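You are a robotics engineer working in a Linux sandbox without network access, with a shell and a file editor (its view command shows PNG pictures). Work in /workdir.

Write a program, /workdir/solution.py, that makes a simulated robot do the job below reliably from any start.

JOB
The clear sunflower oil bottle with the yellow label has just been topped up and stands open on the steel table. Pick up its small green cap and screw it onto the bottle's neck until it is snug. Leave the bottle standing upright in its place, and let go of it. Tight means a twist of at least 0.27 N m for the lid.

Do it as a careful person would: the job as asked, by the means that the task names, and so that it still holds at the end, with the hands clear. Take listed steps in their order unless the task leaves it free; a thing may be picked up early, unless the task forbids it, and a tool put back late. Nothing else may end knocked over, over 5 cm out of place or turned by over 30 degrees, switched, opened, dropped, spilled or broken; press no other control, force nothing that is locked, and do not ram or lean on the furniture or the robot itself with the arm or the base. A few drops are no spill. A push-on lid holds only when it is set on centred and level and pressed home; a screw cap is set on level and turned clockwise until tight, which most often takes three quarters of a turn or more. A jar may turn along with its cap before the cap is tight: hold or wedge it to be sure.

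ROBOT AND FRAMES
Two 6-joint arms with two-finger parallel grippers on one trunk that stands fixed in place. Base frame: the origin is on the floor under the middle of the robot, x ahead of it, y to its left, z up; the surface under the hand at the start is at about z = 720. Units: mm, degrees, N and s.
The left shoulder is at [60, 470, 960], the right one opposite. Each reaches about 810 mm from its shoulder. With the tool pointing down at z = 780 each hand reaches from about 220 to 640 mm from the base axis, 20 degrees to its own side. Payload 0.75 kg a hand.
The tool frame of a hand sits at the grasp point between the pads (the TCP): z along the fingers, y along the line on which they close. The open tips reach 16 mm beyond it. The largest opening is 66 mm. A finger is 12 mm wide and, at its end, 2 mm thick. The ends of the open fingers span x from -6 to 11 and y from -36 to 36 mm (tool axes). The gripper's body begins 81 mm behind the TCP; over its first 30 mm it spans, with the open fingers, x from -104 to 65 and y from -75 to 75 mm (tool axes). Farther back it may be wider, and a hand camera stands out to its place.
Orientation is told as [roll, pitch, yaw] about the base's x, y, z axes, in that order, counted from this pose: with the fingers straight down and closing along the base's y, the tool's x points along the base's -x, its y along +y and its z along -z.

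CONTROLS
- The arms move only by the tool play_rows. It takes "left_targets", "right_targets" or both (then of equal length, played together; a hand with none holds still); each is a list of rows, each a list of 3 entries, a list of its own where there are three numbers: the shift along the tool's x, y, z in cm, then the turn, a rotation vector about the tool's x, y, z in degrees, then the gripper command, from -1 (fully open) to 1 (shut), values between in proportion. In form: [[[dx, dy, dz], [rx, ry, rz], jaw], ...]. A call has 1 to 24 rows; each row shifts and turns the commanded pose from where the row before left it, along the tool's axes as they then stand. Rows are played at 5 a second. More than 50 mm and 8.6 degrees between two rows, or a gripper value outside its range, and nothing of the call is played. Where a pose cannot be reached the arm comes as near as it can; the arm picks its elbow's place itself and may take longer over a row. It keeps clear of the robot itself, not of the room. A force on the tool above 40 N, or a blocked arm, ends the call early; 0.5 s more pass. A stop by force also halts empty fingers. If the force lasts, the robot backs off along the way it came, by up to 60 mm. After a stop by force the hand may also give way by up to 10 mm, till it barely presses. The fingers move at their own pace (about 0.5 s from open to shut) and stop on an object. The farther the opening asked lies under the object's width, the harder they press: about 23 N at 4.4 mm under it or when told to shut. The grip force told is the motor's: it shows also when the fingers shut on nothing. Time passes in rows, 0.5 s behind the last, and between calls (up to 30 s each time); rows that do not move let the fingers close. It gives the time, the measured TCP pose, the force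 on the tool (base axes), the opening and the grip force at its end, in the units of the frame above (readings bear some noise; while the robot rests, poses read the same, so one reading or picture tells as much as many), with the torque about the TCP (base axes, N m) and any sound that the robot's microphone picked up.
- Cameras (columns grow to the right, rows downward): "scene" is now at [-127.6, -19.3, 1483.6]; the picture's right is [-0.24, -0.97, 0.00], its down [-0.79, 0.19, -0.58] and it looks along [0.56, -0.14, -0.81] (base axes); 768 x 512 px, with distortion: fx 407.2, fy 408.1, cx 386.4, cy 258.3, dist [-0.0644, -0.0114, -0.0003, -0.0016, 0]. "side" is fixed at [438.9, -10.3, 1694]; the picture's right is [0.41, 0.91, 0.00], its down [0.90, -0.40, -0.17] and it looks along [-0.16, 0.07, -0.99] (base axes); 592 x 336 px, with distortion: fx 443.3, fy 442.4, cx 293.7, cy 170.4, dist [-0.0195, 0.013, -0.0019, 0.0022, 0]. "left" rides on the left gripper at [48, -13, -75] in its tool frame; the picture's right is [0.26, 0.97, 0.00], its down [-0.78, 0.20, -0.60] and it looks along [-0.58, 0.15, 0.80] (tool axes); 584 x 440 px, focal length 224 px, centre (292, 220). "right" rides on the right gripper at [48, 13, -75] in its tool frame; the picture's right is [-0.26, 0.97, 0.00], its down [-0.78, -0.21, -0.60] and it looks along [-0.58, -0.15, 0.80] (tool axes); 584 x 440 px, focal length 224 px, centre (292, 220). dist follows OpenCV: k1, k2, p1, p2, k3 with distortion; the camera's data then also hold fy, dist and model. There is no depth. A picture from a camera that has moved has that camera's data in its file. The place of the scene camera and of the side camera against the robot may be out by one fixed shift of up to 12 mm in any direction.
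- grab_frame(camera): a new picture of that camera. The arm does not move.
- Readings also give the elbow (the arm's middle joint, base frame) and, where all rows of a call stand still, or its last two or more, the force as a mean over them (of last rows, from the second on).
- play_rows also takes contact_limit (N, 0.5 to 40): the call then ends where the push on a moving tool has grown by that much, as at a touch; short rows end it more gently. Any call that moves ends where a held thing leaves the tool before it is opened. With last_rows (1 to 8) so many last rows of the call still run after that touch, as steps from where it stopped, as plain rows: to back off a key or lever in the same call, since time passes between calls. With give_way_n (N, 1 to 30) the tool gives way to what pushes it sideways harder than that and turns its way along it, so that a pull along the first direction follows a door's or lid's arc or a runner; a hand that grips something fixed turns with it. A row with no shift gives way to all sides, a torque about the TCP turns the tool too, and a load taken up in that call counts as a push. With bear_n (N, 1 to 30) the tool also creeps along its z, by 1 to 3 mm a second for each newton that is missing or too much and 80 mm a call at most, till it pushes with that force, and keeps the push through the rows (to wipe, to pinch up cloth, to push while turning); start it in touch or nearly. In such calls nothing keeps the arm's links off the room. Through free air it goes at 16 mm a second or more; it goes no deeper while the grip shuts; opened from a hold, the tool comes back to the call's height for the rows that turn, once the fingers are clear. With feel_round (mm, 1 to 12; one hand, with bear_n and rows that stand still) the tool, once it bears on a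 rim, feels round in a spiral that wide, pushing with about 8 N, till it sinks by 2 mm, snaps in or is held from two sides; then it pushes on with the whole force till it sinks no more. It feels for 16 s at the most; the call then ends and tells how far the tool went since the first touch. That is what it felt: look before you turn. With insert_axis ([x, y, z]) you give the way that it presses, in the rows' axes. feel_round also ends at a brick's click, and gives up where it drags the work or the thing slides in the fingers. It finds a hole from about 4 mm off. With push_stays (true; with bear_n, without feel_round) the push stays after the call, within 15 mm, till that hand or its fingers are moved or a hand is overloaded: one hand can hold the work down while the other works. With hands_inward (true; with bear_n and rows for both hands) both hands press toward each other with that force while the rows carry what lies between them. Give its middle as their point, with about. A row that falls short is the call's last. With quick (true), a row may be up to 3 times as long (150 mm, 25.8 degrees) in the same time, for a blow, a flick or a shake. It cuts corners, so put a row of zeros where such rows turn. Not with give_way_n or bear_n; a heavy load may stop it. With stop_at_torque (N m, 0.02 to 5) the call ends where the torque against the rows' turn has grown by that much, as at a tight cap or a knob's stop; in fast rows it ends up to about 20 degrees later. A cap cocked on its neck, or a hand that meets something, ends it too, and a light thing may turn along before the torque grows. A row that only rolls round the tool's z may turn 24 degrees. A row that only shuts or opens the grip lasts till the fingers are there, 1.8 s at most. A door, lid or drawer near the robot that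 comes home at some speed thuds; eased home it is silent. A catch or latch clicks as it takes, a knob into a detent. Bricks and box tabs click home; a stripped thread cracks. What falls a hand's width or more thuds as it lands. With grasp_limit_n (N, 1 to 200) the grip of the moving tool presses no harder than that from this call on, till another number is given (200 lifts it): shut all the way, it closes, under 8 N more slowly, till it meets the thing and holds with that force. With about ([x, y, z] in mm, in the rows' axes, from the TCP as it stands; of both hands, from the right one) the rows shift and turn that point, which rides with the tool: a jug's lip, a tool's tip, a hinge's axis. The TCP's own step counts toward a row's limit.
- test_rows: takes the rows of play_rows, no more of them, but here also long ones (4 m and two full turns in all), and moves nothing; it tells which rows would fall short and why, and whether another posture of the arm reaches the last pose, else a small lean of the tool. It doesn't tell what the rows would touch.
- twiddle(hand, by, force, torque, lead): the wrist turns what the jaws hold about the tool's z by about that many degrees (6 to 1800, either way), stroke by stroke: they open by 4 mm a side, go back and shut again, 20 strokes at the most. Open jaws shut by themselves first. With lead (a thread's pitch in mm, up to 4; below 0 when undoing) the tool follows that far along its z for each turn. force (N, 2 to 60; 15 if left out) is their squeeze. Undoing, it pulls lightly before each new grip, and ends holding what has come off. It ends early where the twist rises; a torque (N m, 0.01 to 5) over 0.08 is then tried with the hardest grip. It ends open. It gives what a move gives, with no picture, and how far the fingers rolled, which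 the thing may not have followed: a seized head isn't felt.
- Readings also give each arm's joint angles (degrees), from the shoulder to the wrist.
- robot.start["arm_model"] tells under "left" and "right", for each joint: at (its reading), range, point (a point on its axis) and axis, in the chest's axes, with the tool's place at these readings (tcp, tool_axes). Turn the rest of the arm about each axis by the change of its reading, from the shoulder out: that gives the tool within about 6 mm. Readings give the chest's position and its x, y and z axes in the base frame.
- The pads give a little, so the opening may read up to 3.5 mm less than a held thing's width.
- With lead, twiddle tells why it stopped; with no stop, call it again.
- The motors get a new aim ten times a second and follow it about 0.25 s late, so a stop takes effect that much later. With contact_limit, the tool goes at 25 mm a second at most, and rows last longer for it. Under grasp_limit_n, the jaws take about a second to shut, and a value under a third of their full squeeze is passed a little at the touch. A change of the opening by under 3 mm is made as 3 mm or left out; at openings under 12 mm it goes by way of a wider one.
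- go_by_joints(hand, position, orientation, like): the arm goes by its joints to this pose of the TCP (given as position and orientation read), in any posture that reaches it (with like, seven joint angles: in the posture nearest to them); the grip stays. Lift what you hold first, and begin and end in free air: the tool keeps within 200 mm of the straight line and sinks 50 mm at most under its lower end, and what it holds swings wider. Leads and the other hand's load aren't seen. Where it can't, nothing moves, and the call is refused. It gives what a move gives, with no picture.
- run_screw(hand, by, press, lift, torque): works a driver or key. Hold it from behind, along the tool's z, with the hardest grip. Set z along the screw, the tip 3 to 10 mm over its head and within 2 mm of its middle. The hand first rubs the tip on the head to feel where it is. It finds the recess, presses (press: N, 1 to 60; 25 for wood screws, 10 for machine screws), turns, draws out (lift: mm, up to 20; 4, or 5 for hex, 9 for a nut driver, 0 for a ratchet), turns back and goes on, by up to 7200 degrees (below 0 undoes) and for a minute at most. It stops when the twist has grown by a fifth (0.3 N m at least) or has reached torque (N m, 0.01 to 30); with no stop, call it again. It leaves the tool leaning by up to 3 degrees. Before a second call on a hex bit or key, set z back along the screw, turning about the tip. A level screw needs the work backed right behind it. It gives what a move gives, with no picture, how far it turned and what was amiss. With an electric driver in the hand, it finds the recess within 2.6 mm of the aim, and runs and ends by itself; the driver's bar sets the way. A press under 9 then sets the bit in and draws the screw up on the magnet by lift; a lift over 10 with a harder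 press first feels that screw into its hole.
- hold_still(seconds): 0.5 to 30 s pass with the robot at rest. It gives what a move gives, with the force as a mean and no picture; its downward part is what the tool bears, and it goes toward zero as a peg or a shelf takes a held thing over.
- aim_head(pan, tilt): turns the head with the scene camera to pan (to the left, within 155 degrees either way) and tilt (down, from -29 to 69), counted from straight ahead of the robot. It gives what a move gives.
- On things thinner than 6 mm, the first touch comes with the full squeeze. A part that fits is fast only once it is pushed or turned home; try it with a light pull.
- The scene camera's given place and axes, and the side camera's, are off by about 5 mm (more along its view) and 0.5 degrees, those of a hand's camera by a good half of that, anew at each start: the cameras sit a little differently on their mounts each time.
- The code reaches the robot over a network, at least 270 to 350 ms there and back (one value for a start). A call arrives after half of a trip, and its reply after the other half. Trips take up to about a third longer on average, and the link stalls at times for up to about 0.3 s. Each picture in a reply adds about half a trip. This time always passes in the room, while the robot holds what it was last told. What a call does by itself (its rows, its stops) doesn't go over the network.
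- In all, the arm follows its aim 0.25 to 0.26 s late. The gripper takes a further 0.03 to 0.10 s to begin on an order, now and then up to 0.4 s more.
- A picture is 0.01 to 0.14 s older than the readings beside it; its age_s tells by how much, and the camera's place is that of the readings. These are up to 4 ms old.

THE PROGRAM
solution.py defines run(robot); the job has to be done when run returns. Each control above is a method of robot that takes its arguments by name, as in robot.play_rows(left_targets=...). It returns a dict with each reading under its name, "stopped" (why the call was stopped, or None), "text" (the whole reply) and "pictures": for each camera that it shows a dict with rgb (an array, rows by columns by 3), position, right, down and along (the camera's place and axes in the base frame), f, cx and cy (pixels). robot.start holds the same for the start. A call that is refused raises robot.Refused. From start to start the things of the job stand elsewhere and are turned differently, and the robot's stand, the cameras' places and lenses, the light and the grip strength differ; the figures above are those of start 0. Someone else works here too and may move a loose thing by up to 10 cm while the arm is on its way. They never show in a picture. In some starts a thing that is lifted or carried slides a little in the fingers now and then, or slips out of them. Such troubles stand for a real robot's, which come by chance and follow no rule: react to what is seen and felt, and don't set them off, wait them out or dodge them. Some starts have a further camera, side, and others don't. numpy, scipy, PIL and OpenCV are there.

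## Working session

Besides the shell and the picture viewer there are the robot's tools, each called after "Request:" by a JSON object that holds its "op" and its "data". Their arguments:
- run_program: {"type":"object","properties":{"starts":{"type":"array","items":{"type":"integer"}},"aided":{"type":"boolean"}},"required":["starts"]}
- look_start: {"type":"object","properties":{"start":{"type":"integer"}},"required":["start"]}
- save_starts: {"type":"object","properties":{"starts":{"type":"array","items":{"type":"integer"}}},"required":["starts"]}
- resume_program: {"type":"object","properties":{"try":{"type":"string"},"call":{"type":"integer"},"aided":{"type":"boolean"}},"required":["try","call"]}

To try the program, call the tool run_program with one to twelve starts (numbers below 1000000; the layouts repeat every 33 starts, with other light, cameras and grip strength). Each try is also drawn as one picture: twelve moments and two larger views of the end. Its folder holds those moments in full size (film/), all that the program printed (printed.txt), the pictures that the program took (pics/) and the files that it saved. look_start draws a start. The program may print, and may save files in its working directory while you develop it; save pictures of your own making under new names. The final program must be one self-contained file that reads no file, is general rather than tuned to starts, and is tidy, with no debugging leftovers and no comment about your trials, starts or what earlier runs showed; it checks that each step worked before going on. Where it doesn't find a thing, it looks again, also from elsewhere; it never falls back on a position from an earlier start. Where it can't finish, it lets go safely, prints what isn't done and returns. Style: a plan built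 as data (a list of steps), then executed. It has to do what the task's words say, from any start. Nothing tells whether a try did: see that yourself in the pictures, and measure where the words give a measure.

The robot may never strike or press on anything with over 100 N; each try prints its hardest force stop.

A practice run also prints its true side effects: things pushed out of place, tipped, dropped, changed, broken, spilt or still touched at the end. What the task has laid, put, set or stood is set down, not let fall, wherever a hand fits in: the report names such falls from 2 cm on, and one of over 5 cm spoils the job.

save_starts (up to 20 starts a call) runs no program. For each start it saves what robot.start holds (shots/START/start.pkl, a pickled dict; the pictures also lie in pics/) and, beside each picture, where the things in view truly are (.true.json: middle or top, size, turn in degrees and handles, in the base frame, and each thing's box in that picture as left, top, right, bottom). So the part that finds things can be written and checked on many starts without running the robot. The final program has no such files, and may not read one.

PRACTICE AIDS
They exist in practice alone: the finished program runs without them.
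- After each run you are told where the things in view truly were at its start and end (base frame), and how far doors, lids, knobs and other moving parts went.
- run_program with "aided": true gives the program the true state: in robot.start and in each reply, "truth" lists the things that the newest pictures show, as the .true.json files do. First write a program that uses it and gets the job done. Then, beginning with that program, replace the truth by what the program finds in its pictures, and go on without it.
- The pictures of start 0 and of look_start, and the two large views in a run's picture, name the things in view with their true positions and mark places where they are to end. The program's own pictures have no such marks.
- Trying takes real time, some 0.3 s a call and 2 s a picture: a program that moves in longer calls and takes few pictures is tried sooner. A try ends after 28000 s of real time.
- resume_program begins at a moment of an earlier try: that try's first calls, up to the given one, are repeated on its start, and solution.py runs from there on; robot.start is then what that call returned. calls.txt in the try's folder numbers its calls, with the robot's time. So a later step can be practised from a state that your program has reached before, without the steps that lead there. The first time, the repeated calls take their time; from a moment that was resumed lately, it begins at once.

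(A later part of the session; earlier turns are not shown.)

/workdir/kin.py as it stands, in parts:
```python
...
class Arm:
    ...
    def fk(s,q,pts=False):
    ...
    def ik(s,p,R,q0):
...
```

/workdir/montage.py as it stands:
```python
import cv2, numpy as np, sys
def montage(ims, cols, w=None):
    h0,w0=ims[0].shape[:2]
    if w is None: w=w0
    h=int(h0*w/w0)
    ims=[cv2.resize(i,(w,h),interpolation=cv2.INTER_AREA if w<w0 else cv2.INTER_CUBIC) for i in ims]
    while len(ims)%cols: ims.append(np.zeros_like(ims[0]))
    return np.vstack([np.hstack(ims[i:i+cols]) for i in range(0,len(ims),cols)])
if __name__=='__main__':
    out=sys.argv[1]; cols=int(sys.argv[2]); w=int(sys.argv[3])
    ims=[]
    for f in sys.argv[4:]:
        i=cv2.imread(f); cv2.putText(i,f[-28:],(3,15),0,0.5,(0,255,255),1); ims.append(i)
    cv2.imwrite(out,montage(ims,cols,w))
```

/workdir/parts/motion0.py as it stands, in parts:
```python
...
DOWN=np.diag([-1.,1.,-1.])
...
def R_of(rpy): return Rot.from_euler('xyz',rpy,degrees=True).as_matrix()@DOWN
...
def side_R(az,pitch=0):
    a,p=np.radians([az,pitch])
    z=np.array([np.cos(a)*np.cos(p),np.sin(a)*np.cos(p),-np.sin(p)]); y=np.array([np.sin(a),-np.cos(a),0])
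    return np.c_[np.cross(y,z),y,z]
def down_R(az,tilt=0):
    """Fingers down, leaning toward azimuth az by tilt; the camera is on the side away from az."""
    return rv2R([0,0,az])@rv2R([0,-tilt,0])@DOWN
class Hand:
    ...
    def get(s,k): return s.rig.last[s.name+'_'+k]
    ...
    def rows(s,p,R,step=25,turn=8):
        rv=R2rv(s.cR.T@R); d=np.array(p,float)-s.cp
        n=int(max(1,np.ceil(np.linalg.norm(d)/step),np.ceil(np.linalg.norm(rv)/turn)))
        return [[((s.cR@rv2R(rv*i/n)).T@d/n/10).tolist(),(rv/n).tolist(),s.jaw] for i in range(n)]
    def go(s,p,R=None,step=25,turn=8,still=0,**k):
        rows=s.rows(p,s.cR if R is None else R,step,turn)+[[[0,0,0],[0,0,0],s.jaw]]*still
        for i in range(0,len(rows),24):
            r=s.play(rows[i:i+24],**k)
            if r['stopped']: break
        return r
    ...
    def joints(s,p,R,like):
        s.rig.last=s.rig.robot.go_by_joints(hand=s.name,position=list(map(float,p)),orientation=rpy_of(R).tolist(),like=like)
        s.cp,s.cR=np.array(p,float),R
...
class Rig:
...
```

Request:
{"op": "run_program", "data": {"starts": [0,3,5,7,13,14], "aided": true}}

```text
start 0: the program ran to its end; ended at 47 s after 36 calls; force stops 0; side effects: none; picture: runs/005_start0/film.png
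truly, at the start (base frame, mm): lid middle [410.0, 130.0, 729.0], turned -90.0 degrees; sunflower oil bottle middle [448.0, 41.0, 856.0], turned 6.0 degrees
truly, at the end (base frame, mm): lid middle [410.0, 130.0, 729.0], turned -90.0 degrees; sunflower oil bottle middle [448.0, 41.0, 856.0], turned 6.0 degrees; kitchen scale tare button middle [564.0, -5.0, 739.0], slid to -0.0 (shut 0.0, open 2.0); kitchen scale middle [650.0, 50.0, 729.0], turned -90.0 degrees; flour scoop middle [710.0, -115.0, 741.0], turned 7.0 degrees
truly, parts that move: kitchen scale tare button slides from 0 (shut) to 2 (open) mm: -0 at the start, -0 to -0 on the way, -0 at the end; middle table drawer slides from 0 (shut) to 380 (open) mm: 0 at the start, 0 to 0 on the way, 0 at the end; right table drawer slides from 0 (shut) to 380 (open) mm: 0 at the start, 0 to 0 on the way, 0 at the end; press plate turns from 0 (shut) to 112 (open) degrees: -0 at the start, -0 to -0 on the way, -0 at the end
l hover 9.6 [349.7 190.9 889.7] dp [1.4 1.  7.8] dR [-0.6 -0.1  0.2] F [ 2.6 -1.7  7.7] T [0.23, 0.22, -0.02] gap 65.9 0.0 
   settle [ 1.4 -2.1 -3.1] [-0.1 -0.3 -0.5]
   settle [-0.   0.6  0.5] [ 0.1 -0.1  0.1]
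l cap 12.9 [373.  165.4 802.2] dp [-1.3  1.6  2.6] dR [0.  0.4 0.4] F [-8.2  8.6  6.6] T [0.31, 0.32, 0.06] gap 65.9 0.0 
   settle [ 2.6 -0.7 -3.1] [ 0.1 -0.1  0.3]
   settle [-1.   1.5 -1.3] [ 0.2 -0.  -0.1]
   settle [-0.6  1.5 -0.1] [-0.  -0.1  0.1]
   settle [-1.4  1.2 -0.3] [ 0.1  0.  -0. ]
l cap 19.3 [391.5 148.1 764.8] dp [ 0.5 -3.3  3.9] dR [-0.4  0.3 -0.2] F [ 4.9 -5.1  2.5] T [0.33, 0.32, -0.02] gap 65.9 0.0 
r joints 28.1 [ 373.8   -7.5 1090.6] dp [ 1.5  0.2 -1.4] dR [-0.3  0.3  0. ] F [2.1 2.6 7.7] T [-0.17, 0.26, 0.26] gap 65.9 0.1 
   settle [-0.5 -0.1  1.2] [ 0.3 -0.4 -0.1]
   settle [-0.5  0.5  2. ] [ 0.2 -0.2  0.1]
   settle [0.1 0.9 1.2] [-0.   0.1  0.3]
   settle [ 0.7 -0.3  0.7] [-0.   0.5 -0. ]
r neck 34.1 [371.8  -7.8 997.6] dp [-0.5 -0.9 -9.5] dR [-0.8  0.5 -0.3] F [-1.3 -4.2  0.9] T [0.17, -0.32, -0.14] gap 65.9 0.1 
   settle [ 0.3 -1.8  1. ] [ 0.1 -0.5 -0.1]
   settle [0.1 0.5 2.3] [ 0.4  0.  -0.2]
   settle [-0.7  1.8  2.7] [ 0.2 -0.1  0.3]
   settle [-0.9  2.2  2.6] [ 0.2 -0.1  0.4]
r neck 40.6 [372.6  -9.1 958. ] dp [  1.3  -3.9 -12.6] dR [-1.4  0.9 -0.5] F [ -3.8 -10.   -0.6] T [0.22, -0.33, -0.09] gap 65.9 0.0 
   settle [2.5 2.4 8.4] [ 0.5 -0.4  0.2]
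   settle [-0.7 -1.1  7.2] [ 1.  -0.5 -0.3]
   settle [-1.9 -0.2  5.3] [ 0.6 -0.2  0.2]
   settle [-0.9 -1.2  4.1] [ 0.4 -0.1 -0.1]
r neck 46.8 [410.9  17.7 959.1] dp [  1.8   1.1 -27.9] dR [-2.7  1.4  0.1] F [ 7.9 15.8 -9.6] T [-0.24, 0.25, 0.23] gap 65.9 0.0

start 3: the program ran to its end; ended at 47 s after 37 calls; force stops 0; side effects: none; picture: runs/005_start3/film.png
truly, at the start (base frame, mm): lid middle [510.0, 30.0, 729.0], turned -90.0 degrees; sunflower oil bottle middle [528.0, -194.0, 856.0], turned -146.0 degrees
truly, at the end (base frame, mm): lid middle [510.0, 30.0, 729.0], turned -90.0 degrees; sunflower oil bottle middle [528.0, -194.0, 856.0], turned -146.0 degrees; kitchen scale tare button middle [664.0, -105.0, 739.0], slid to -0.0 (shut 0.0, open 2.0); right table drawer middle [475.0, -195.0, 592.0], slid to 0.0 (shut 0.0, open 380.0); kitchen scale middle [750.0, -50.0, 729.0], turned -90.0 degrees; flour scoop middle [810.0, -215.0, 741.0], turned 7.0 degrees; corn basin middle [812.0, -417.0, 809.0], turned -90.0 degrees
truly, parts that move: kitchen scale tare button slides from 0 (shut) to 2 (open) mm: -0 at the start, -0 to -0 on the way, -0 at the end; middle table drawer slides from 0 (shut) to 380 (open) mm: 0 at the start, 0 to 0 on the way, 0 at the end; right table drawer slides from 0 (shut) to 380 (open) mm: 0 at the start, 0 to 0 on the way, 0 at the end; press plate turns from 0 (shut) to 112 (open) degrees: -0 at the start, -0 to -0 on the way, -0 at the end
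l hover 9.8 [470.8  69.1 904.9] dp [-2.5  3.2  4.9] dR [-0.3  0.5  0.5] F [-13.1  14.1  -0.3] T [0.2, 0.38, 0.05] gap 66.0 0.0 
   settle [ 1.4 -2.  -4.5] [ 0.3 -0.3 -0.4]
   settle [-0.2  1.2 -0.1] [-0.1  0.1  0.2]
   settle [-0.4  1.6 -0. ] [0.  0.1 0.3]
   settle [-0.2  1.9  0.1] [0.1 0.  0.2]
l cap 16.0 [487.5  51.1 811.6] dp [-1.1 -3.2  2.6] dR [-0.4  0.3 -0.3] F [ 6.2 -7.3  2.5] T [0.36, 0.19, -0.07] gap 66.0 0.0 
   settle [ 1.8 -1.5 -4.5] [-0.  -0.4 -0.2]
   settle [-0.9  1.6 -1.4] [0.6 0.3 0.2]
   settle [-0.5 -0.1  1.3] [-0.1 -0.1  0. ]
   settle [-0.8  0.1  1.1] [-0.1 -0.1  0. ]
l cap 21.8 [499.7  40.4 770. ] dp [ 1.1 -0.3  2.3] dR [-0.4  0.3 -0.2] F [ 6.5 -4.3  2.7] T [0.25, 0.33, 0.03] gap 66.0 0.0 
r joints 31.0 [ 440.4 -210.1 1090.3] dp [ 0.9  0.3 -1.7] dR [-0.5  0.3  0.2] F [ 2.6 -1.   4.5] T [-0.15, 0.21, 0.33] gap 66.0 0.1 
   settle [-0.7  1.2  1.3] [ 0.2 -0.6  0.2]
   settle [-0.4 -0.3  1.3] [-0.  -0.1 -0.1]
   settle [ 0.  -0.3  1.8] [ 0.  -0.1 -0.2]
   settle [0.1 0.1 1.6] [ 0.2 -0.  -0.1]
r neck 36.7 [ 439.1 -210.7 1000. ] dp [ 0.5 -0.8 -8. ] dR [-1.   0.8  0.1] F [ 1.1  1.3 -2.2] T [0.04, -0.38, -0.04] gap 66.0 0.1 
   settle [0.  0.3 1.3] [-0.  -0.4  0. ]
   settle [-0.1  0.2  3. ] [ 0.2 -0.5 -0.1]
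   settle [-0.1  0.7  0.7] [0.2 0.2 0.1]
r neck 40.4 [ 439.6 -211.1  961.3] dp [ 0.2 -1.1 -5. ] dR [-0.3  0.6 -0.1] F [1.9 2.4 3.8] T [-0.06, 0.5, 0.06] gap 66.0 0.0 
   settle [3.7 3.1 5.3] [ 0.2 -0.4  0.2]
   settle [-1.6 -0.5  1.8] [ 0.2 -0.2 -0.2]
   settle [-1.9 -0.8  1.6] [ 0.2 -0.2 -0.1]
   settle [-1.6 -0.8  1.8] [ 0.3 -0.3  0. ]
r neck 46.2 [ 484.  -201.3  960.4] dp [  1.8   0.  -12.1] dR [-1.2  1.3 -0. ] F [ 5.9  5.8 -2.1] T [-0.12, 0.42, 0.23] gap 66.0 0.1

start 5: the program ran to its end; ended at 45 s after 36 calls; force stops 0; side effects: none; picture: runs/005_start5/film.png
truly, at the start (base frame, mm): lid middle [410.0, 80.0, 729.0], turned -90.0 degrees; sunflower oil bottle middle [342.0, -138.0, 856.0], turned 104.0 degrees
truly, at the end (base frame, mm): lid middle [410.0, 80.0, 729.0], turned -90.0 degrees; sunflower oil bottle middle [342.0, -138.0, 856.0], turned 104.0 degrees; kitchen scale tare button middle [564.0, -55.0, 739.0], slid to -0.0 (shut 0.0, open 2.0)
truly, parts that move: kitchen scale tare button slides from 0 (shut) to 2 (open) mm: -0 at the start, -0 to -0 on the way, -0 at the end; right table drawer slides from 0 (shut) to 380 (open) mm: 0 at the start, 0 to 0 on the way, 0 at the end; middle table drawer slides from 0 (shut) to 380 (open) mm: 0 at the start, 0 to 0 on the way, 0 at the end; press plate turns from 0 (shut) to 112 (open) degrees: -0 at the start, -0 to -0 on the way, -0 at the end
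l hover 9.5 [409.1  80.2 913. ] dp [-0.9  0.2  4. ] dR [-0.4  0.2  0.4] F [-14.4  16.5  -3. ] T [-0.27, -0.24, 0.05] gap 66.0 0.1 
   settle [-2.3  2.3 -8.1] [ 0.8  0.3 -0.1]
   settle [-1.3  0.  -0.1] [ 0.1 -0.1 -0.1]
   settle [ 1.1 -0.3  2.3] [-0.1 -0.2 -0.1]
   settle [ 1.3 -0.4  2.7] [-0.2 -0.3  0.1]
l cap 15.6 [408.7  80.3 816.2] dp [-0.1 -1.3  0.4] dR [-0.2  0.2  0.2] F [-7.7  9.6 -0.1] T [-0.31, -0.2, 0.0] gap 66.0 0.0 
   settle [-1.8  4.5 -8.8] [0.7 0.3 0.2]
   settle [0.3 0.5 0. ] [ 0.3 -0.   0. ]
l cap 18.3 [409.7  79.5 774. ] dp [ 1.5 -5.   8.8] dR [-0.9 -0.3 -0.2] F [ 1.7 -2.7  5.1] T [0.3, 0.27, 0.01] gap 66.0 0.2 
r joints 27.4 [ 265.2 -180.  1083.6] dp [ 1.4  2.5 -8.4] dR [-1.3  0.6  0.1] F [ 5.4 12.1 -1.7] T [-0.16, 0.21, 0.33] gap 66.0 0.1 
   settle [-0.2  0.1 -1. ] [-0.2 -0.4  0.2]
   settle [0.6 0.1 1.9] [ 0.1 -0.1 -0.1]
   settle [ 0.9 -0.   2.3] [ 0.5  0.2 -0.1]
   settle [0.2 0.9 3.3] [ 0.6 -0.   0.1]
r neck 33.3 [ 264.  -183.6  998.5] dp [ -1.2  -2.  -10. ] dR [-1.7  0.3 -0.1] F [-2.  -0.1 -6.2] T [-0.05, 0.09, -0.1] gap 66.0 0.0 
   settle [ 0.2  1.  -0.2] [-0.  -0.4  0.2]
   settle [0.8 0.3 1.1] [ 0.2 -0.3 -0. ]
   settle [-0.4  0.3  1.3] [ 0.3  0.3 -0. ]
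   settle [-0.6  0.5  1.5] [0.3 0.3 0.1]
r neck 39.0 [ 264.1 -183.2  960.2] dp [ 0.4 -2.6 -5.5] dR [-1.   0.1 -0.3] F [ 1.  -3.  -3.7] T [0.21, -0.34, 0.0] gap 66.0 0.0 
   settle [0.9 4.1 1.7] [ 0.2 -0.2  0.1]
   settle [-0.6 -0.2  1.1] [ 0.3 -0.1 -0. ]
   settle [-1.  -0.5  1.4] [ 0.2 -0.2  0.1]
   settle [-0.4 -0.6  1.6] [ 0.2 -0.2  0.1]
r neck 44.7 [ 302.8 -158.7  961.4] dp [ 1.  -1.4 -6.4] dR [-1.   0.7  0. ] F [ 2.3  2.  -0.3] T [-0.19, 0.41, 0.02] gap 66.0 0.1

start 7: the program ran to its end; ended at 46 s after 36 calls; force stops 0; side effects: none; picture: runs/005_start7/film.png
truly, at the start (base frame, mm): lid middle [460.0, 130.0, 729.0], turned -90.0 degrees; sunflower oil bottle middle [277.0, 14.0, 856.0], turned -23.0 degrees
truly, at the end (base frame, mm): lid middle [460.0, 130.0, 729.0], turned -90.0 degrees; sunflower oil bottle middle [277.0, 14.0, 856.0], turned -23.0 degrees; right table drawer middle [425.0, -95.0, 592.0], slid to 0.0 (shut 0.0, open 380.0); kitchen scale tare button middle [614.0, -5.0, 739.0], slid to -0.0 (shut 0.0, open 2.0)
truly, parts that move: kitchen scale tare button slides from 0 (shut) to 2 (open) mm: -0 at the start, -0 to -0 on the way, -0 at the end; right table drawer slides from 0 (shut) to 380 (open) mm: 0 at the start, 0 to 0 on the way, 0 at the end; middle table drawer slides from 0 (shut) to 380 (open) mm: 0 at the start, 0 to 0 on the way, 0 at the end; press plate turns from 0 (shut) to 112 (open) degrees: -0 at the start, -0 to -0 on the way, -0 at the end
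l hover 9.7 [459.8 130.8 911.2] dp [-0.2  0.8  2.2] dR [-0.3 -0.   0.7] F [-16.8  14.8  -3.2] T [-0.19, -0.31, 0.05] gap 66.0 0.1 
   settle [-4.3  2.2 -7.4] [ 0.4  0.2 -0.2]
   settle [0.4 0.5 1.9] [0.1 0.1 0.1]
   settle [0.9 0.4 2.6] [-0.   0.1  0.2]
   settle [ 1.7 -0.3  2.8] [-0.2 -0.1 -0.1]
l cap 15.9 [457.  131.6 816.2] dp [-1.7 -1.2 -2.7] dR [ 0.3  0.2 -0.1] F [-11.6   9.3  -1. ] T [-0.24, -0.31, 0.0] gap 66.0 0.2 
   settle [-2.3  3.8 -6.5] [ 0.5  0.3 -0.1]
   settle [0.3 0.5 0.7] [ 0.2 -0.1 -0.2]
l cap 18.7 [459.7 129.5 773.3] dp [ 2.  -4.3  5.8] dR [-0.8 -0.3  0.2] F [ 4.4 -4.   5. ] T [0.23, 0.33, 0.03] gap 66.0 0.1 
r joints 27.7 [ 215.5  -51.  1089.8] dp [ 1.2 -0.4 -2.2] dR [-0.4  0.3 -0.1] F [2.3 1.2 5.5] T [-0.21, 0.31, 0.22] gap 66.0 0.0 
   settle [-1.3 -0.8 -0.6] [ 0.3 -0.2  0.3]
   settle [ 0.1 -0.4  1.4] [ 0.2 -0.1  0.1]
   settle [ 0.3 -0.2  2.1] [ 0.3 -0.  -0. ]
   settle [0.5 0.7 2.3] [ 0.4  0.1 -0. ]
r neck 33.8 [213.8 -51.3 999.8] dp [-0.2 -0.1 -7.4] dR [-1.4  0.3 -0.3] F [ 0.6 -2.4 -1.9] T [-0.01, -0.07, 0.07] gap 66.0 0.0 
   settle [-0.6  1.8  2. ] [ 0.3 -0.2  0.5]
   settle [ 1.7 -0.3  1.9] [ 0.4  0.3 -0.4]
   settle [1.2 0.5 3.6] [ 0.6 -0.1 -0.1]
   settle [-0.1  0.5  3.3] [ 0.4 -0.3  0.2]
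r neck 39.7 [215.6 -51.  959.9] dp [ -1.   -3.  -12.9] dR [-1.9  0.6 -0.3] F [-2.3 -5.7 -6.1] T [0.28, -0.15, -0.24] gap 66.0 0.1 
   settle [1.3 6.  5.3] [ 0.7 -0.2  0.2]
   settle [ 0.4 -2.   0.4] [ 0.   0.  -0.2]
   settle [-0.8 -1.8  0.3] [ 0.  -0.1 -0. ]
   settle [-0.9 -1.8  0.4] [ 0.  -0.1 -0. ]
r neck 45.8 [246.4 -17.9 960.7] dp [ 0.9 -0.1 -7.7] dR [-0.9  0.4  0.2] F [2.2 5.6 1.4] T [-0.31, 0.21, 0.14] gap 66.0 0.1

start 13: the program ran to its end; ended at 43 s after 34 calls; force stops 0; side effects: none; picture: runs/005_start13/film.png
truly, at the start (base frame, mm): lid middle [460.0, 30.0, 729.0], turned -90.0 degrees; sunflower oil bottle middle [305.0, -178.0, 856.0], turned 167.0 degrees
truly, at the end (base frame, mm): lid middle [460.0, 30.0, 729.0], turned -90.0 degrees; sunflower oil bottle middle [305.0, -178.0, 856.0], turned 167.0 degrees; right table drawer middle [425.0, -195.0, 592.0], slid to 0.0 (shut 0.0, open 380.0); kitchen scale tare button middle [614.0, -105.0, 739.0], slid to -0.0 (shut 0.0, open 2.0)
truly, parts that move: kitchen scale tare button slides from 0 (shut) to 2 (open) mm: -0 at the start, -0 to -0 on the way, -0 at the end; middle table drawer slides from 0 (shut) to 380 (open) mm: 0 at the start, 0 to 0 on the way, 0 at the end; right table drawer slides from 0 (shut) to 380 (open) mm: 0 at the start, 0 to 0 on the way, 0 at the end; press plate turns from 0 (shut) to 112 (open) degrees: -0 at the start, -0 to -0 on the way, -0 at the end
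l hover 9.1 [422.8  71.6 903.9] dp [-2.7  3.6  3.9] dR [-0.3  0.2  0.6] F [-10.8  12.4   0.3] T [0.19, 0.27, 0.06] gap 65.9 0.2 
   settle [ 1.9 -2.2 -3.7] [ 0.3 -0.2 -0.5]
   settle [-1.7  1.4 -0.6] [0.1 0.1 0.4]
   settle [-1.7  1.4 -0.5] [0.1 0.1 0.4]
   settle [-0.4  0.5  0.9] [-0.1 -0.1 -0.3]
l cap 15.2 [438.5  53.  810.5] dp [ 1.1 -0.8  0.9] dR [-0.2  0.2  0.1] F [ 6.7 -7.1  1.3] T [0.32, 0.21, 0.0] gap 65.9 0.0 
   settle [ 3.1  0.2 -5.4] [ 0.2 -0.3  0.2]
   settle [-0.7  0.9  0.7] [-0.1  0.1 -0.2]
   settle [-1.2  1.3  0.6] [ 0.1  0.2 -0.1]
   settle [-0.9  1.4  0.7] [0.2 0.1 0. ]
l cap 20.8 [449.1  42.4 767.5] dp [-1.  -2.7 -0.3] dR [-0.3  0.1  0. ] F [ 6.5 -8.3 -0.4] T [0.32, 0.2, -0.04] gap 65.9 0.0 
r joints 30.1 [ 227.4 -219.9 1087.1] dp [ 0.3  3.1 -4.9] dR [-1.2  0.3  0.1] F [ 2.9 12.8  0.4] T [-0.14, 0.08, 0.45] gap 65.9 0.1 
   settle [-0.7  0.5 -1.3] [-0.1 -0.7  0.2]
   settle [ 0.1 -0.5  1.3] [ 0.1 -0.  -0.1]
   settle [ 0.4 -0.7  1.6] [ 0.3  0.1 -0.1]
   settle [ 0.2 -0.4  1.2] [0.2 0.3 0. ]
r neck 35.7 [ 226.9 -222.7 1000.7] dp [ 0.   1.4 -4.1] dR [-0.9 -0.  -0. ] F [-1.2  7.6 -8.4] T [0.16, -0.18, -0.12] gap 65.9 0.1 
   settle [-0.4 -0.1  0.2] [ 0.1 -0.3  0.2]
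r neck 37.3 [ 227.5 -222.9  961.8] dp [ 0.4  0.1 -0.2] dR [-0.1  0.3 -0.2] F [0.4 3.2 7.6] T [-0.25, 0.37, 0.09] gap 65.9 0.0 
   settle [2.1 3.5 1.8] [ 0.4 -0.1  0.2]
   settle [-0.8 -1.   1.5] [ 0.5 -0.2 -0.2]
   settle [-1.8 -0.1  0.7] [-0.   0.   0.1]
   settle [ 0.1 -0.3  0.6] [-0.  -0.1  0.1]
r neck 42.0 [ 265.9 -200.2  961.4] dp [ 0.3 -2.1 -4.6] dR [-0.8  0.4 -0.2] F [ 1.9 -3.   5. ] T [-0.2, 0.39, 0.23] gap 65.9 0.1

start 14: the program ran to its end; ended at 50 s after 39 calls; force stops 0; side effects: none; picture: runs/005_start14/film.png
truly, at the start (base frame, mm): lid middle [510.0, 130.0, 729.0], turned -90.0 degrees; sunflower oil bottle middle [532.0, 21.0, 856.0], turned -69.0 degrees
truly, at the end (base frame, mm): lid middle [510.0, 130.0, 729.0], turned -90.0 degrees; sunflower oil bottle middle [532.0, 21.0, 856.0], turned -69.0 degrees; kitchen scale tare button middle [664.0, -5.0, 739.0], slid to -0.0 (shut 0.0, open 2.0); kitchen scale middle [750.0, 50.0, 729.0], turned -90.0 degrees; right table drawer middle [475.0, -95.0, 592.0], slid to 0.0 (shut 0.0, open 380.0); flour scoop middle [810.0, -115.0, 741.0], turned 7.0 degrees
truly, parts that move: kitchen scale tare button slides from 0 (shut) to 2 (open) mm: -0 at the start, -0 to -0 on the way, -0 at the end; middle table drawer slides from 0 (shut) to 380 (open) mm: 0 at the start, 0 to 0 on the way, 0 at the end; right table drawer slides from 0 (shut) to 380 (open) mm: 0 at the start, 0 to 0 on the way, 0 at the end; press plate turns from 0 (shut) to 112 (open) degrees: -0 at the start, -0 to -0 on the way, -0 at the end
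l hover 9.2 [442.3 182.9 890. ] dp [0.9 1.  8.1] dR [-0.5 -0.4  0.1] F [ 3.6 -0.9  6.4] T [0.14, 0.26, 0.05] gap 66.0 0.0 
   settle [ 3.5 -0.7 -4. ] [ 0.2 -0.4 -0.1]
   settle [-0.3  0.8  0.9] [ 0.1  0.1 -0.1]
   settle [-1.   1.3  0.9] [-0.1  0.2  0.1]
   settle [-1.5  1.1  0.7] [-0.   0.3  0.1]
l cap 15.8 [470.5 161.9 801.3] dp [ 0.9 -1.8 -0. ] dR [-0.4  0.2  0.1] F [ 3.2 -1.4 -0.1] T [-0.24, -0.27, 0.03] gap 66.0 0.1 
   settle [ 2.4 -2.8 -2.5] [ 0.1 -0.4 -0.2]
   settle [-1.7  1.1 -0.5] [-0.   0.1  0.2]
   settle [-2.4  2.4 -1.3] [0.4 0.4 0.1]
   settle [-2.8  1.7 -1.1] [ 0.3  0.5 -0. ]
l cap 21.9 [489.  145.5 764.2] dp [ 4.1 -2.3  3.9] dR [-0.6 -0.4  0.2] F [ 4.1 -4.1  0.1] T [-0.19, -0.33, -0.11] gap 66.0 0.0 
r joints 30.6 [ 452.2  -18.8 1088.1] dp [ 1.  -0.2 -3.9] dR [-0.7  0.6  0.2] F [ 1.8 -0.8  5. ] T [-0.19, 0.18, 0.43] gap 66.0 0.0 
   settle [0.4 1.  4.5] [ 0.6 -0.8  0. ]
   settle [0.2 1.3 4.5] [ 0.4 -0.1  0.2]
   settle [0.5 0.1 4.2] [ 0.2  0.1 -0.2]
   settle [ 0.3 -1.2  3.7] [ 0.2  0.  -0.3]
r neck 36.6 [452.2 -18.7 997.9] dp [ -0.4  -1.1 -21. ] dR [-1.8  1.1 -0.1] F [-2.6 -5.5 -3.9] T [0.04, -0.15, -0.01] gap 66.0 0.0 
   settle [ 0.8 -0.2  3.9] [ 0.4 -0.7 -0.1]
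   settle [0.5 1.  2.8] [0.3 0.1 0.1]
   settle [0.5 0.5 2.9] [ 0.2  0.1 -0.1]
   settle [-0.1  0.9  4.2] [ 0.4 -0.2  0. ]
r neck 42.9 [451.9 -19.1 958.3] dp [ -1.   -2.5 -17.5] dR [-1.7  1.  -0.1] F [-3.5 -6.7 -2.2] T [0.2, -0.39, -0.18] gap 66.0 0.1 
   settle [2.2 3.4 9.7] [ 0.4 -0.8  0.2]
   settle [-0.5 -1.2  4.3] [ 0.3 -0.1 -0.3]
   settle [-1.3 -0.2  5.5] [ 0.6 -0.3  0.2]
   settle [-1.1 -1.   4.6] [ 0.6 -0.2 -0.1]
r neck 48.9 [491.7   2.3 956.6] dp [  0.8   0.2 -29.5] dR [-2.3  1.8 -0. ] F [ 9.5 14.3 -7.3] T [-0.26, 0.26, 0.3] gap 66.0 0.1
```

```bash
cd /workdir; ls runs/005_start0; sed -n '/^import/,/^def side_R/p' kin.py | sed '$d' > parts/kin0.py; cat > parts/exp2.py <<'E'
def run(robot):
    g=Rig(robot); L,Rt=g.L,g.Rt
    log=[]
    rng=np.random.default_rng(0)
    def probe(H,A):
        q0=np.array(H.get('joint angles')); qc,e=A.ik(H.cp,H.cR,q0); base=qc.copy()
        seq=[2.5,2.5,2,1.5,1,.5,0,-.5,-1,-2.5,-2.5,-2,-1.5,-1,-.5,0,.5,1]
        pats=[np.array([1,1,0,-1,1,1,1.]),np.array([-1,1,0,1,1,-1,1.])]
        for k,pat in enumerate(pats):
            for a in (seq if k==0 else [2.5,-2.5,0,1,-1,.5,-.5,0]):
                qc=base+pat*a*(1 if k==0 else .6)
                p,R=A.fk(qc); H.go(p,R)
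                log.append((H.name,g.last['time_s'],qc,np.array(H.get('joint angles')),H.cp,H.cR,H.p,H.R,H.get('force'),H.get('wrist_torque')))
    Rt.go([330,-330,1110],DOWN,step=40)
    L.go([340,30,1100],down_R(-57),step=40)
    probe(L,Arm(robot.start,'left'))
    L.go([330,330,1110],down_R(-25),step=40)
    Rt.joints([340,30,1110],side_R(40),[70,20,0,120,35,-60,160])
    probe(Rt,Arm(robot.start,'right'))
    pickle.dump((log,robot.start['arm_model']),open('log.pkl','wb'))
E
cat parts/kin0.py parts/motion0.py parts/exp2.py > solution.py
```

```text
calls.txt
film
film.png
pics
printed.txt
s01_scene_survey.pkl
s02_left_cap150.pkl
s03_left_cap90.pkl
s04_left_cap45.pkl
s05_right_neck90_40.pkl
s06_right_neck90_0.pkl
s07_right_neck45_0.pkl
solution.py
```

Request:
{"op": "run_program", "data": {"starts": [3,5,13]}}

```text
start 3: the program ran to its end; ended at 66 s after 56 calls; force stops 0; side effects: none; picture: runs/006_start3/film.png
truly, at the start (base frame, mm): lid middle [510.0, 30.0, 729.0], turned -90.0 degrees; sunflower oil bottle middle [528.0, -194.0, 856.0], turned -146.0 degrees
truly, at the end (base frame, mm): lid middle [510.0, 30.0, 729.0], turned -90.0 degrees; sunflower oil bottle middle [528.0, -194.0, 856.0], turned -146.0 degrees

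start 5: the program ran to its end; ended at 65 s after 56 calls; force stops 0; side effects: none; picture: runs/006_start5/film.png
truly, at the start (base frame, mm): lid middle [410.0, 80.0, 729.0], turned -90.0 degrees; sunflower oil bottle middle [342.0, -138.0, 856.0], turned 104.0 degrees
truly, at the end (base frame, mm): lid middle [410.0, 80.0, 729.0], turned -90.0 degrees; sunflower oil bottle middle [342.0, -138.0, 856.0], turned 104.0 degrees; kitchen scale tare button middle [564.0, -55.0, 739.0], slid to -0.0 (shut 0.0, open 2.0)
truly, parts that move: kitchen scale tare button slides from 0 (shut) to 2 (open) mm: -0 at the start, -0 to -0 on the way, -0 at the end

start 13: the program ran to its end; ended at 64 s after 56 calls; force stops 0; side effects: none; picture: runs/006_start13/film.png
truly, at the start (base frame, mm): lid middle [460.0, 30.0, 729.0], turned -90.0 degrees; sunflower oil bottle middle [305.0, -178.0, 856.0], turned 167.0 degrees
truly, at the end (base frame, mm): lid middle [460.0, 30.0, 729.0], turned -90.0 degrees; sunflower oil bottle middle [305.0, -178.0, 856.0], turned 167.0 degrees
truly, parts that move: kitchen scale tare button slides from 0 (shut) to 2 (open) mm: -0 at the start, -0 to -0 on the way, -0 at the end
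```

```bash
cd /workdir; cat > an1.py <<'E'
import pickle, numpy as np
from kin import Arm
np.set_printoptions(precision=1,suppress=True,linewidth=170)
for s in (3,5,13):
    log,am=pickle.load(open(f'runs/006_start{s}/log.pkl','rb'))
    st={'arm_model':am,'chest position':[0,0,960]}
    for h in ('left','right'):
        A=Arm(st,h); rows=[l for l in log if l[0]==h]
        E=np.array([l[3]-l[2] for l in rows])[:,[0,1,3,4,5,6]]
        print(s,h,'lo',E.min(0),'hi',E.max(0),'fkerr',np.max([np.abs(A.fk(l[3])[0]-l[6]) for l in rows],0))
        if s==3:
            for l,e in zip(rows[:18],E): print('   ',(l[2]-rows[5][2])[[0,1,3,4,5,6]],e,l[6]-l[4])
E
python3 an1.py
```

```text
3 left lo [  1.9 -15.4  21.5  -2.  -13.9  25.7] hi [ 3.3 -9.5 29.3 -0.5 -9.5 27.8] fkerr [0.5 0.4 0.6]
    [ 2.  2. -2.  2.  2.  2.] [  1.9  -9.5  21.5  -0.8 -11.2  25.8] [-14.3  -3.7 -14.5]
    [ 2.  2. -2.  2.  2.  2.] [  1.9  -9.6  21.8  -0.8 -11.3  25.9] [-14.6  -3.7 -14.9]
    [ 1.5  1.5 -1.5  1.5  1.5  1.5] [  2.2  -9.9  22.3  -0.5 -11.3  26.1] [-18.9  -4.2 -14.8]
    [ 1.  1. -1.  1.  1.  1.] [  2.5 -10.2  22.7  -0.8 -11.1  26.3] [-21.2  -2.9 -14.1]
    [ 0.5  0.5 -0.5  0.5  0.5  0.5] [  2.6 -11.6  25.   -0.8 -12.2  26.6] [-23.2  -0.5 -13.7]
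    [0. 0. 0. 0. 0. 0.] [  2.7 -11.9  25.3  -1.1 -11.8  26.7] [-24.7   1.7 -13.7]
    [-0.5 -0.5  0.5 -0.5 -0.5 -0.5] [  2.9 -12.1  25.6  -1.4 -11.6  27. ] [-26.    3.1 -13.8]
    [-1. -1.  1. -1. -1. -1.] [  2.9 -12.4  26.   -1.2 -11.2  26.8] [-27.8   5.2 -13.2]
    [-1.5 -1.5  1.5 -1.5 -1.5 -1.5] [  3.1 -13.1  27.2  -1.4 -11.7  27.2] [-29.8   6.6 -13.2]
    [-3. -3.  3. -3. -3. -3.] [  3.3 -14.3  28.7  -1.7 -11.2  27.8] [-34.8  12.3 -11.9]
    [-3. -3.  3. -3. -3. -3.] [  3.3 -14.4  28.8  -1.7 -11.2  27.7] [-34.7  12.8 -12.1]
    [-2.5 -2.5  2.5 -2.5 -2.5 -2.5] [  2.9 -14.9  29.3  -2.  -12.   27.2] [-30.6  14.5  -9.6]
    [-2. -2.  2. -2. -2. -2.] [  2.7 -15.4  28.   -1.7 -11.6  26.9] [-30.3  14.9   1.6]
    [-1.5 -1.5  1.5 -1.5 -1.5 -1.5] [  2.6 -15.2  27.4  -1.7 -11.6  26.9] [-28.3  13.7   3.3]
    [-1. -1.  1. -1. -1. -1.] [  2.6 -15.   27.2  -1.7 -12.   26.6] [-26.7  12.    3.8]
    [-0.5 -0.5  0.5 -0.5 -0.5 -0.5] [  2.4 -14.4  26.2  -1.3 -11.9  26.4] [-25.1   9.3   3.2]
    [0. 0. 0. 0. 0. 0.] [  2.2 -14.4  26.3  -1.2 -12.4  26.1] [-23.2   8.6   3.8]
    [ 0.5  0.5 -0.5  0.5  0.5  0.5] [  2.2 -13.6  25.   -1.2 -11.9  26.2] [-21.9   6.    3.6]
3 right lo [-0.3  0.1 -0.  -0.3 -0.4 -0.4] hi [0.2 2.4 1.  0.7 0.7 0.7] fkerr [0.4 0.5 0.7]
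    [ 2.  2. -2.  2.  2.  2.] [-0.1  0.2  0.8 -0.1 -0.3  0. ] [ 1.1 -2.1 -7.4]
    [ 2.  2. -2.  2.  2.  2.] [-0.1  0.3  0.6  0.2 -0.2  0. ] [ 0.9 -1.4 -7.2]
    [ 1.5  1.5 -1.5  1.5  1.5  1.5] [ 0.2  0.8  0.1  0.6  0.4 -0.1] [ -1.6   3.  -10.1]
    [ 1.  1. -1.  1.  1.  1.] [0.2 1.3 0.1 0.5 0.4 0. ] [ -0.9   3.8 -15.1]
    [ 0.5  0.5 -0.5  0.5  0.5  0.5] [ 0.2  1.8 -0.   0.7  0.3  0.2] [ -0.4   5.  -19.6]
    [0. 0. 0. 0. 0. 0.] [0.1 2.2 0.2 0.2 0.7 0.5] [ -0.2   6.3 -24.9]
    [-0.5 -0.5  0.5 -0.5 -0.5 -0.5] [ 0.2  2.2 -0.   0.4  0.4  0. ] [  0.    6.2 -23.8]
    [-1. -1.  1. -1. -1. -1.] [0.1 2.1 0.3 0.2 0.5 0.3] [  0.3   5.8 -24. ]
    [-1.5 -1.5  1.5 -1.5 -1.5 -1.5] [0.2 2.3 0.1 0.4 0.4 0. ] [  0.4   6.5 -24.5]
    [-3. -3.  3. -3. -3. -3.] [0.2 2.2 0.2 0.1 0.3 0.7] [  0.4   6.6 -24. ]
    [-3. -3.  3. -3. -3. -3.] [0.2 2.2 0.3 0.1 0.2 0.7] [  0.5   6.2 -23.7]
    [-2.5 -2.5  2.5 -2.5 -2.5 -2.5] [-0.1  1.6  0.8  0.3 -0.1 -0.2] [  2.5   1.4 -22.1]
    [-2. -2.  2. -2. -2. -2.] [-0.1  1.1  0.9 -0.  -0.2  0.1] [  1.4   0.2 -17. ]
    [-1.5 -1.5  1.5 -1.5 -1.5 -1.5] [-0.1  0.6  1.  -0.2 -0.1  0.1] [  1.   -1.1 -12.8]
    [-1. -1.  1. -1. -1. -1.] [-0.1  0.1  0.9  0.1 -0.4 -0.2] [ 1.2 -2.9 -7.5]
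    [-0.5 -0.5  0.5 -0.5 -0.5 -0.5] [-0.2  0.1  0.8  0.3  0.1 -0.3] [ 1.8 -2.7 -7.5]
    [0. 0. 0. 0. 0. 0.] [-0.1  0.3  0.7  0.5 -0.3 -0.2] [ 1.6 -2.  -8.2]
    [ 0.5  0.5 -0.5  0.5  0.5  0.5] [-0.3  0.1  0.8 -0.   0.1 -0.4] [ 2.  -2.3 -7.1]
5 left lo [  1.3 -15.3  23.9  -1.2 -12.8  17.9] hi [  2.1 -11.6  28.2  -0.2 -10.9  19.4] fkerr [0.5 0.4 0.9]
5 right lo [-0.3  0.  -0.4 -0.1 -0.3 -0.9] hi [0.4 2.6 1.  1.  0.7 0.7] fkerr [0.6 0.5 0.8]
13 left lo [  1.9 -15.4  20.7  -2.1 -13.3  26.3] hi [ 3.5 -9.  29.3 -0.3 -9.6 28.3] fkerr [0.6 0.5 0.4]
13 right lo [-0.3  0.1 -0.2 -0.3 -0.3 -0.5] hi [0.3 2.3 1.1 0.7 0.7 0.4] fkerr [0.7 0.4 0.8]
```

```bash
cd /workdir; cat > showp.py <<'E'
import pickle,sys,cv2,glob
from montage import montage
out,cols,w=sys.argv[1],int(sys.argv[2]),int(sys.argv[3])
ims=[]
for f in sys.argv[4:]:
    i=pickle.load(open(f,'rb'))['pic']['rgb'][...,::-1].copy(); cv2.putText(i,f[5:-4],(3,15),0,0.5,(0,255,255),1); ims.append(i)
cv2.imwrite(out,montage(ims,cols,w))
E
python3 showp.py viz/a.png 3 584 runs/005_start{0,5,14}/s04* runs/005_start{0,5,14}/s07*
```

```text
(no output)
```

View /workdir/viz/a.png

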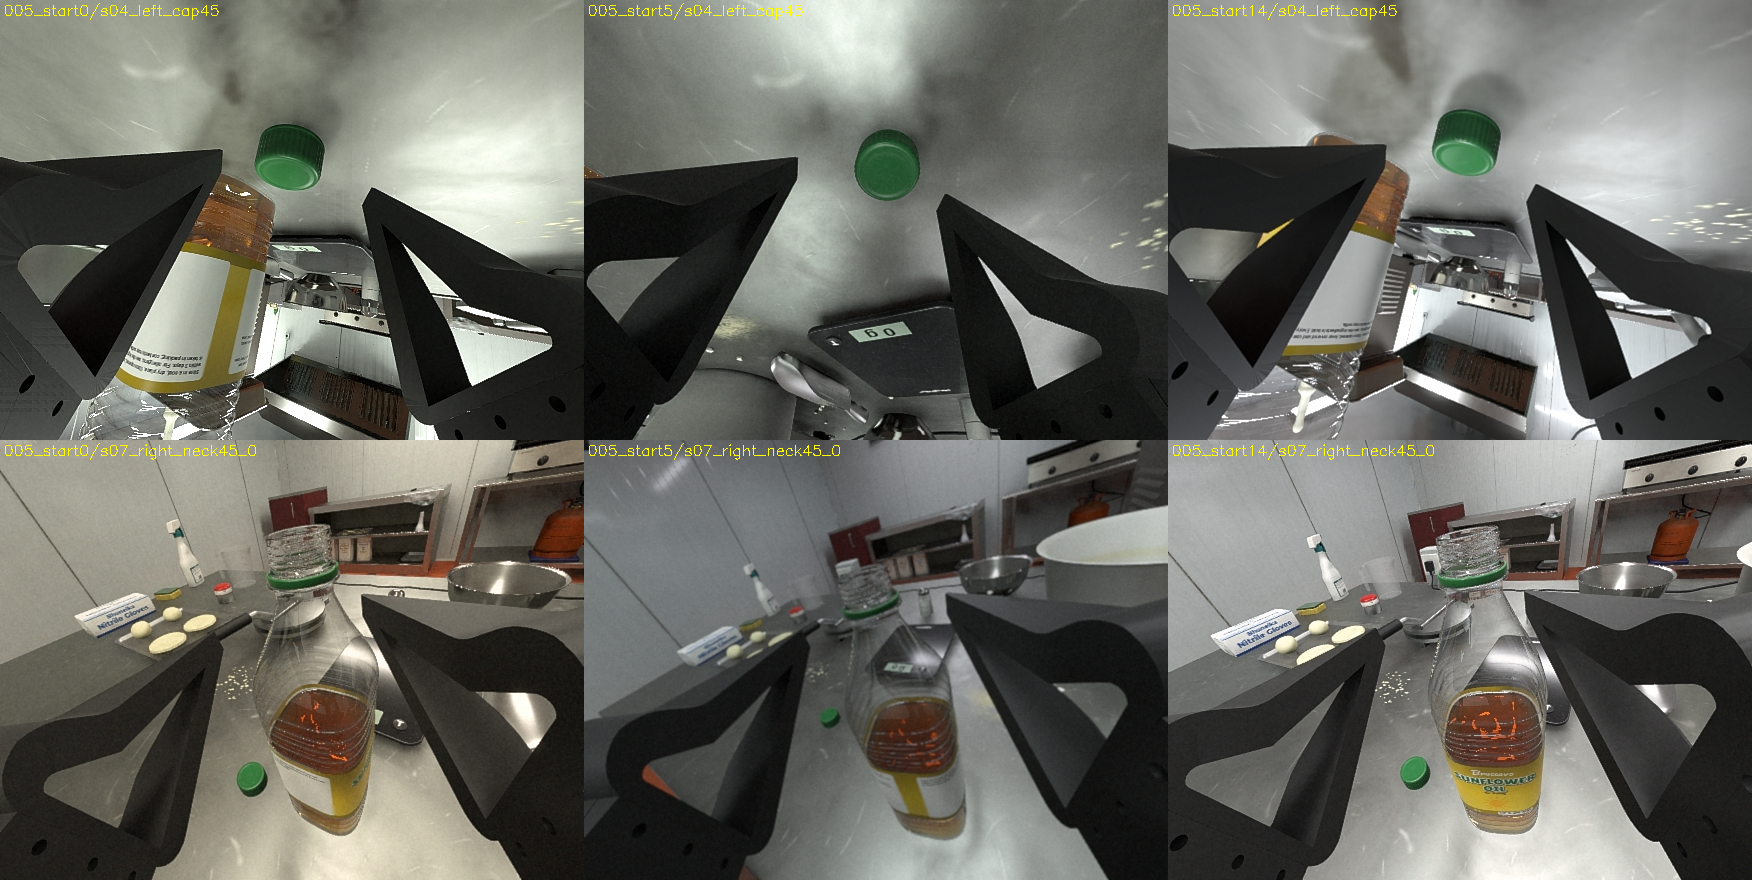

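```bash
cd /workdir; python3 - <<'E'
import pickle, numpy as np, cv2, sys
sys.path.insert(0,'parts')
from motion0 import *
np.set_printoptions(precision=3,suppress=True)
for s in (0,1,2,3):
    d=pickle.load(open(f'shots/{s}/start.pkl','rb'))
    for h in ('left','right'):
        p=d['pictures'][h]; R=R_of(d[h+'_orientation'])
        print(s,h,R.T@(p['position']-d[h+'_position']),R.T@p['right'],R.T@p['along'],p['f'],p['cx'],p['cy'],p['rgb'].shape,'dist' in p)
print({(pickle.load(open(f'shots/{s}/start.pkl','rb'))['pictures']['left']['f']) for s in range(40)})
print({(pickle.load(open(f'shots/{s}/start.pkl','rb'))['pictures']['scene']['f']) for s in range(10)})
ims=[]
for s in (0,5):
    i=pickle.load(open(f'runs/005_start{s}/s04_left_cap45.pkl','rb'))['pic']['rgb'][110:260,160:420,::-1]
    ims.append(cv2.resize((255*(i/255.)**0.6).astype(np.uint8),None,fx=3.5,fy=3.5,interpolation=cv2.INTER_CUBIC))
cv2.imwrite('viz/a.png',np.hstack(ims))
E
```

```text
0 left [ 47.915 -12.394 -74.938] [0.255 0.967 0.001] [-0.577  0.151  0.803] 224.4 292.0 220.0 (440, 584, 3) False
0 right [ 49.092  13.081 -74.024] [-0.257  0.966  0.002] [-0.577 -0.155  0.802] 224.4 292.0 220.0 (440, 584, 3) False
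1 left [ 48.569 -12.799 -75.085] [ 0.257  0.966 -0.001] [-0.576  0.154  0.803] 224.4 292.0 220.0 (440, 584, 3) False
1 right [ 47.388  12.394 -74.21 ] [-0.255  0.967 -0.   ] [-0.576 -0.152  0.803] 224.4 292.0 220.0 (440, 584, 3) False
2 left [ 48.571 -12.66  -75.137] [ 0.256  0.967 -0.   ] [-0.579  0.153  0.801] 224.4 292.0 220.0 (440, 584, 3) False
2 right [ 47.759  12.324 -74.167] [-0.256  0.967 -0.002] [-0.578 -0.152  0.802] 224.4 292.0 220.0 (440, 584, 3) False
3 left [ 48.169 -12.468 -75.007] [0.257 0.966 0.001] [-0.577  0.153  0.802] 224.4 292.0 220.0 (440, 584, 3) False
3 right [ 48.666  12.596 -74.213] [-0.256  0.967  0.   ] [-0.577 -0.153  0.803] 224.4 292.0 220.0 (440, 584, 3) False
{224.4}
{391.3, 392.3, 415.1, 395.1, 403.3, 406.9, 407.2, 411.3, 382.6, 383.6}
```

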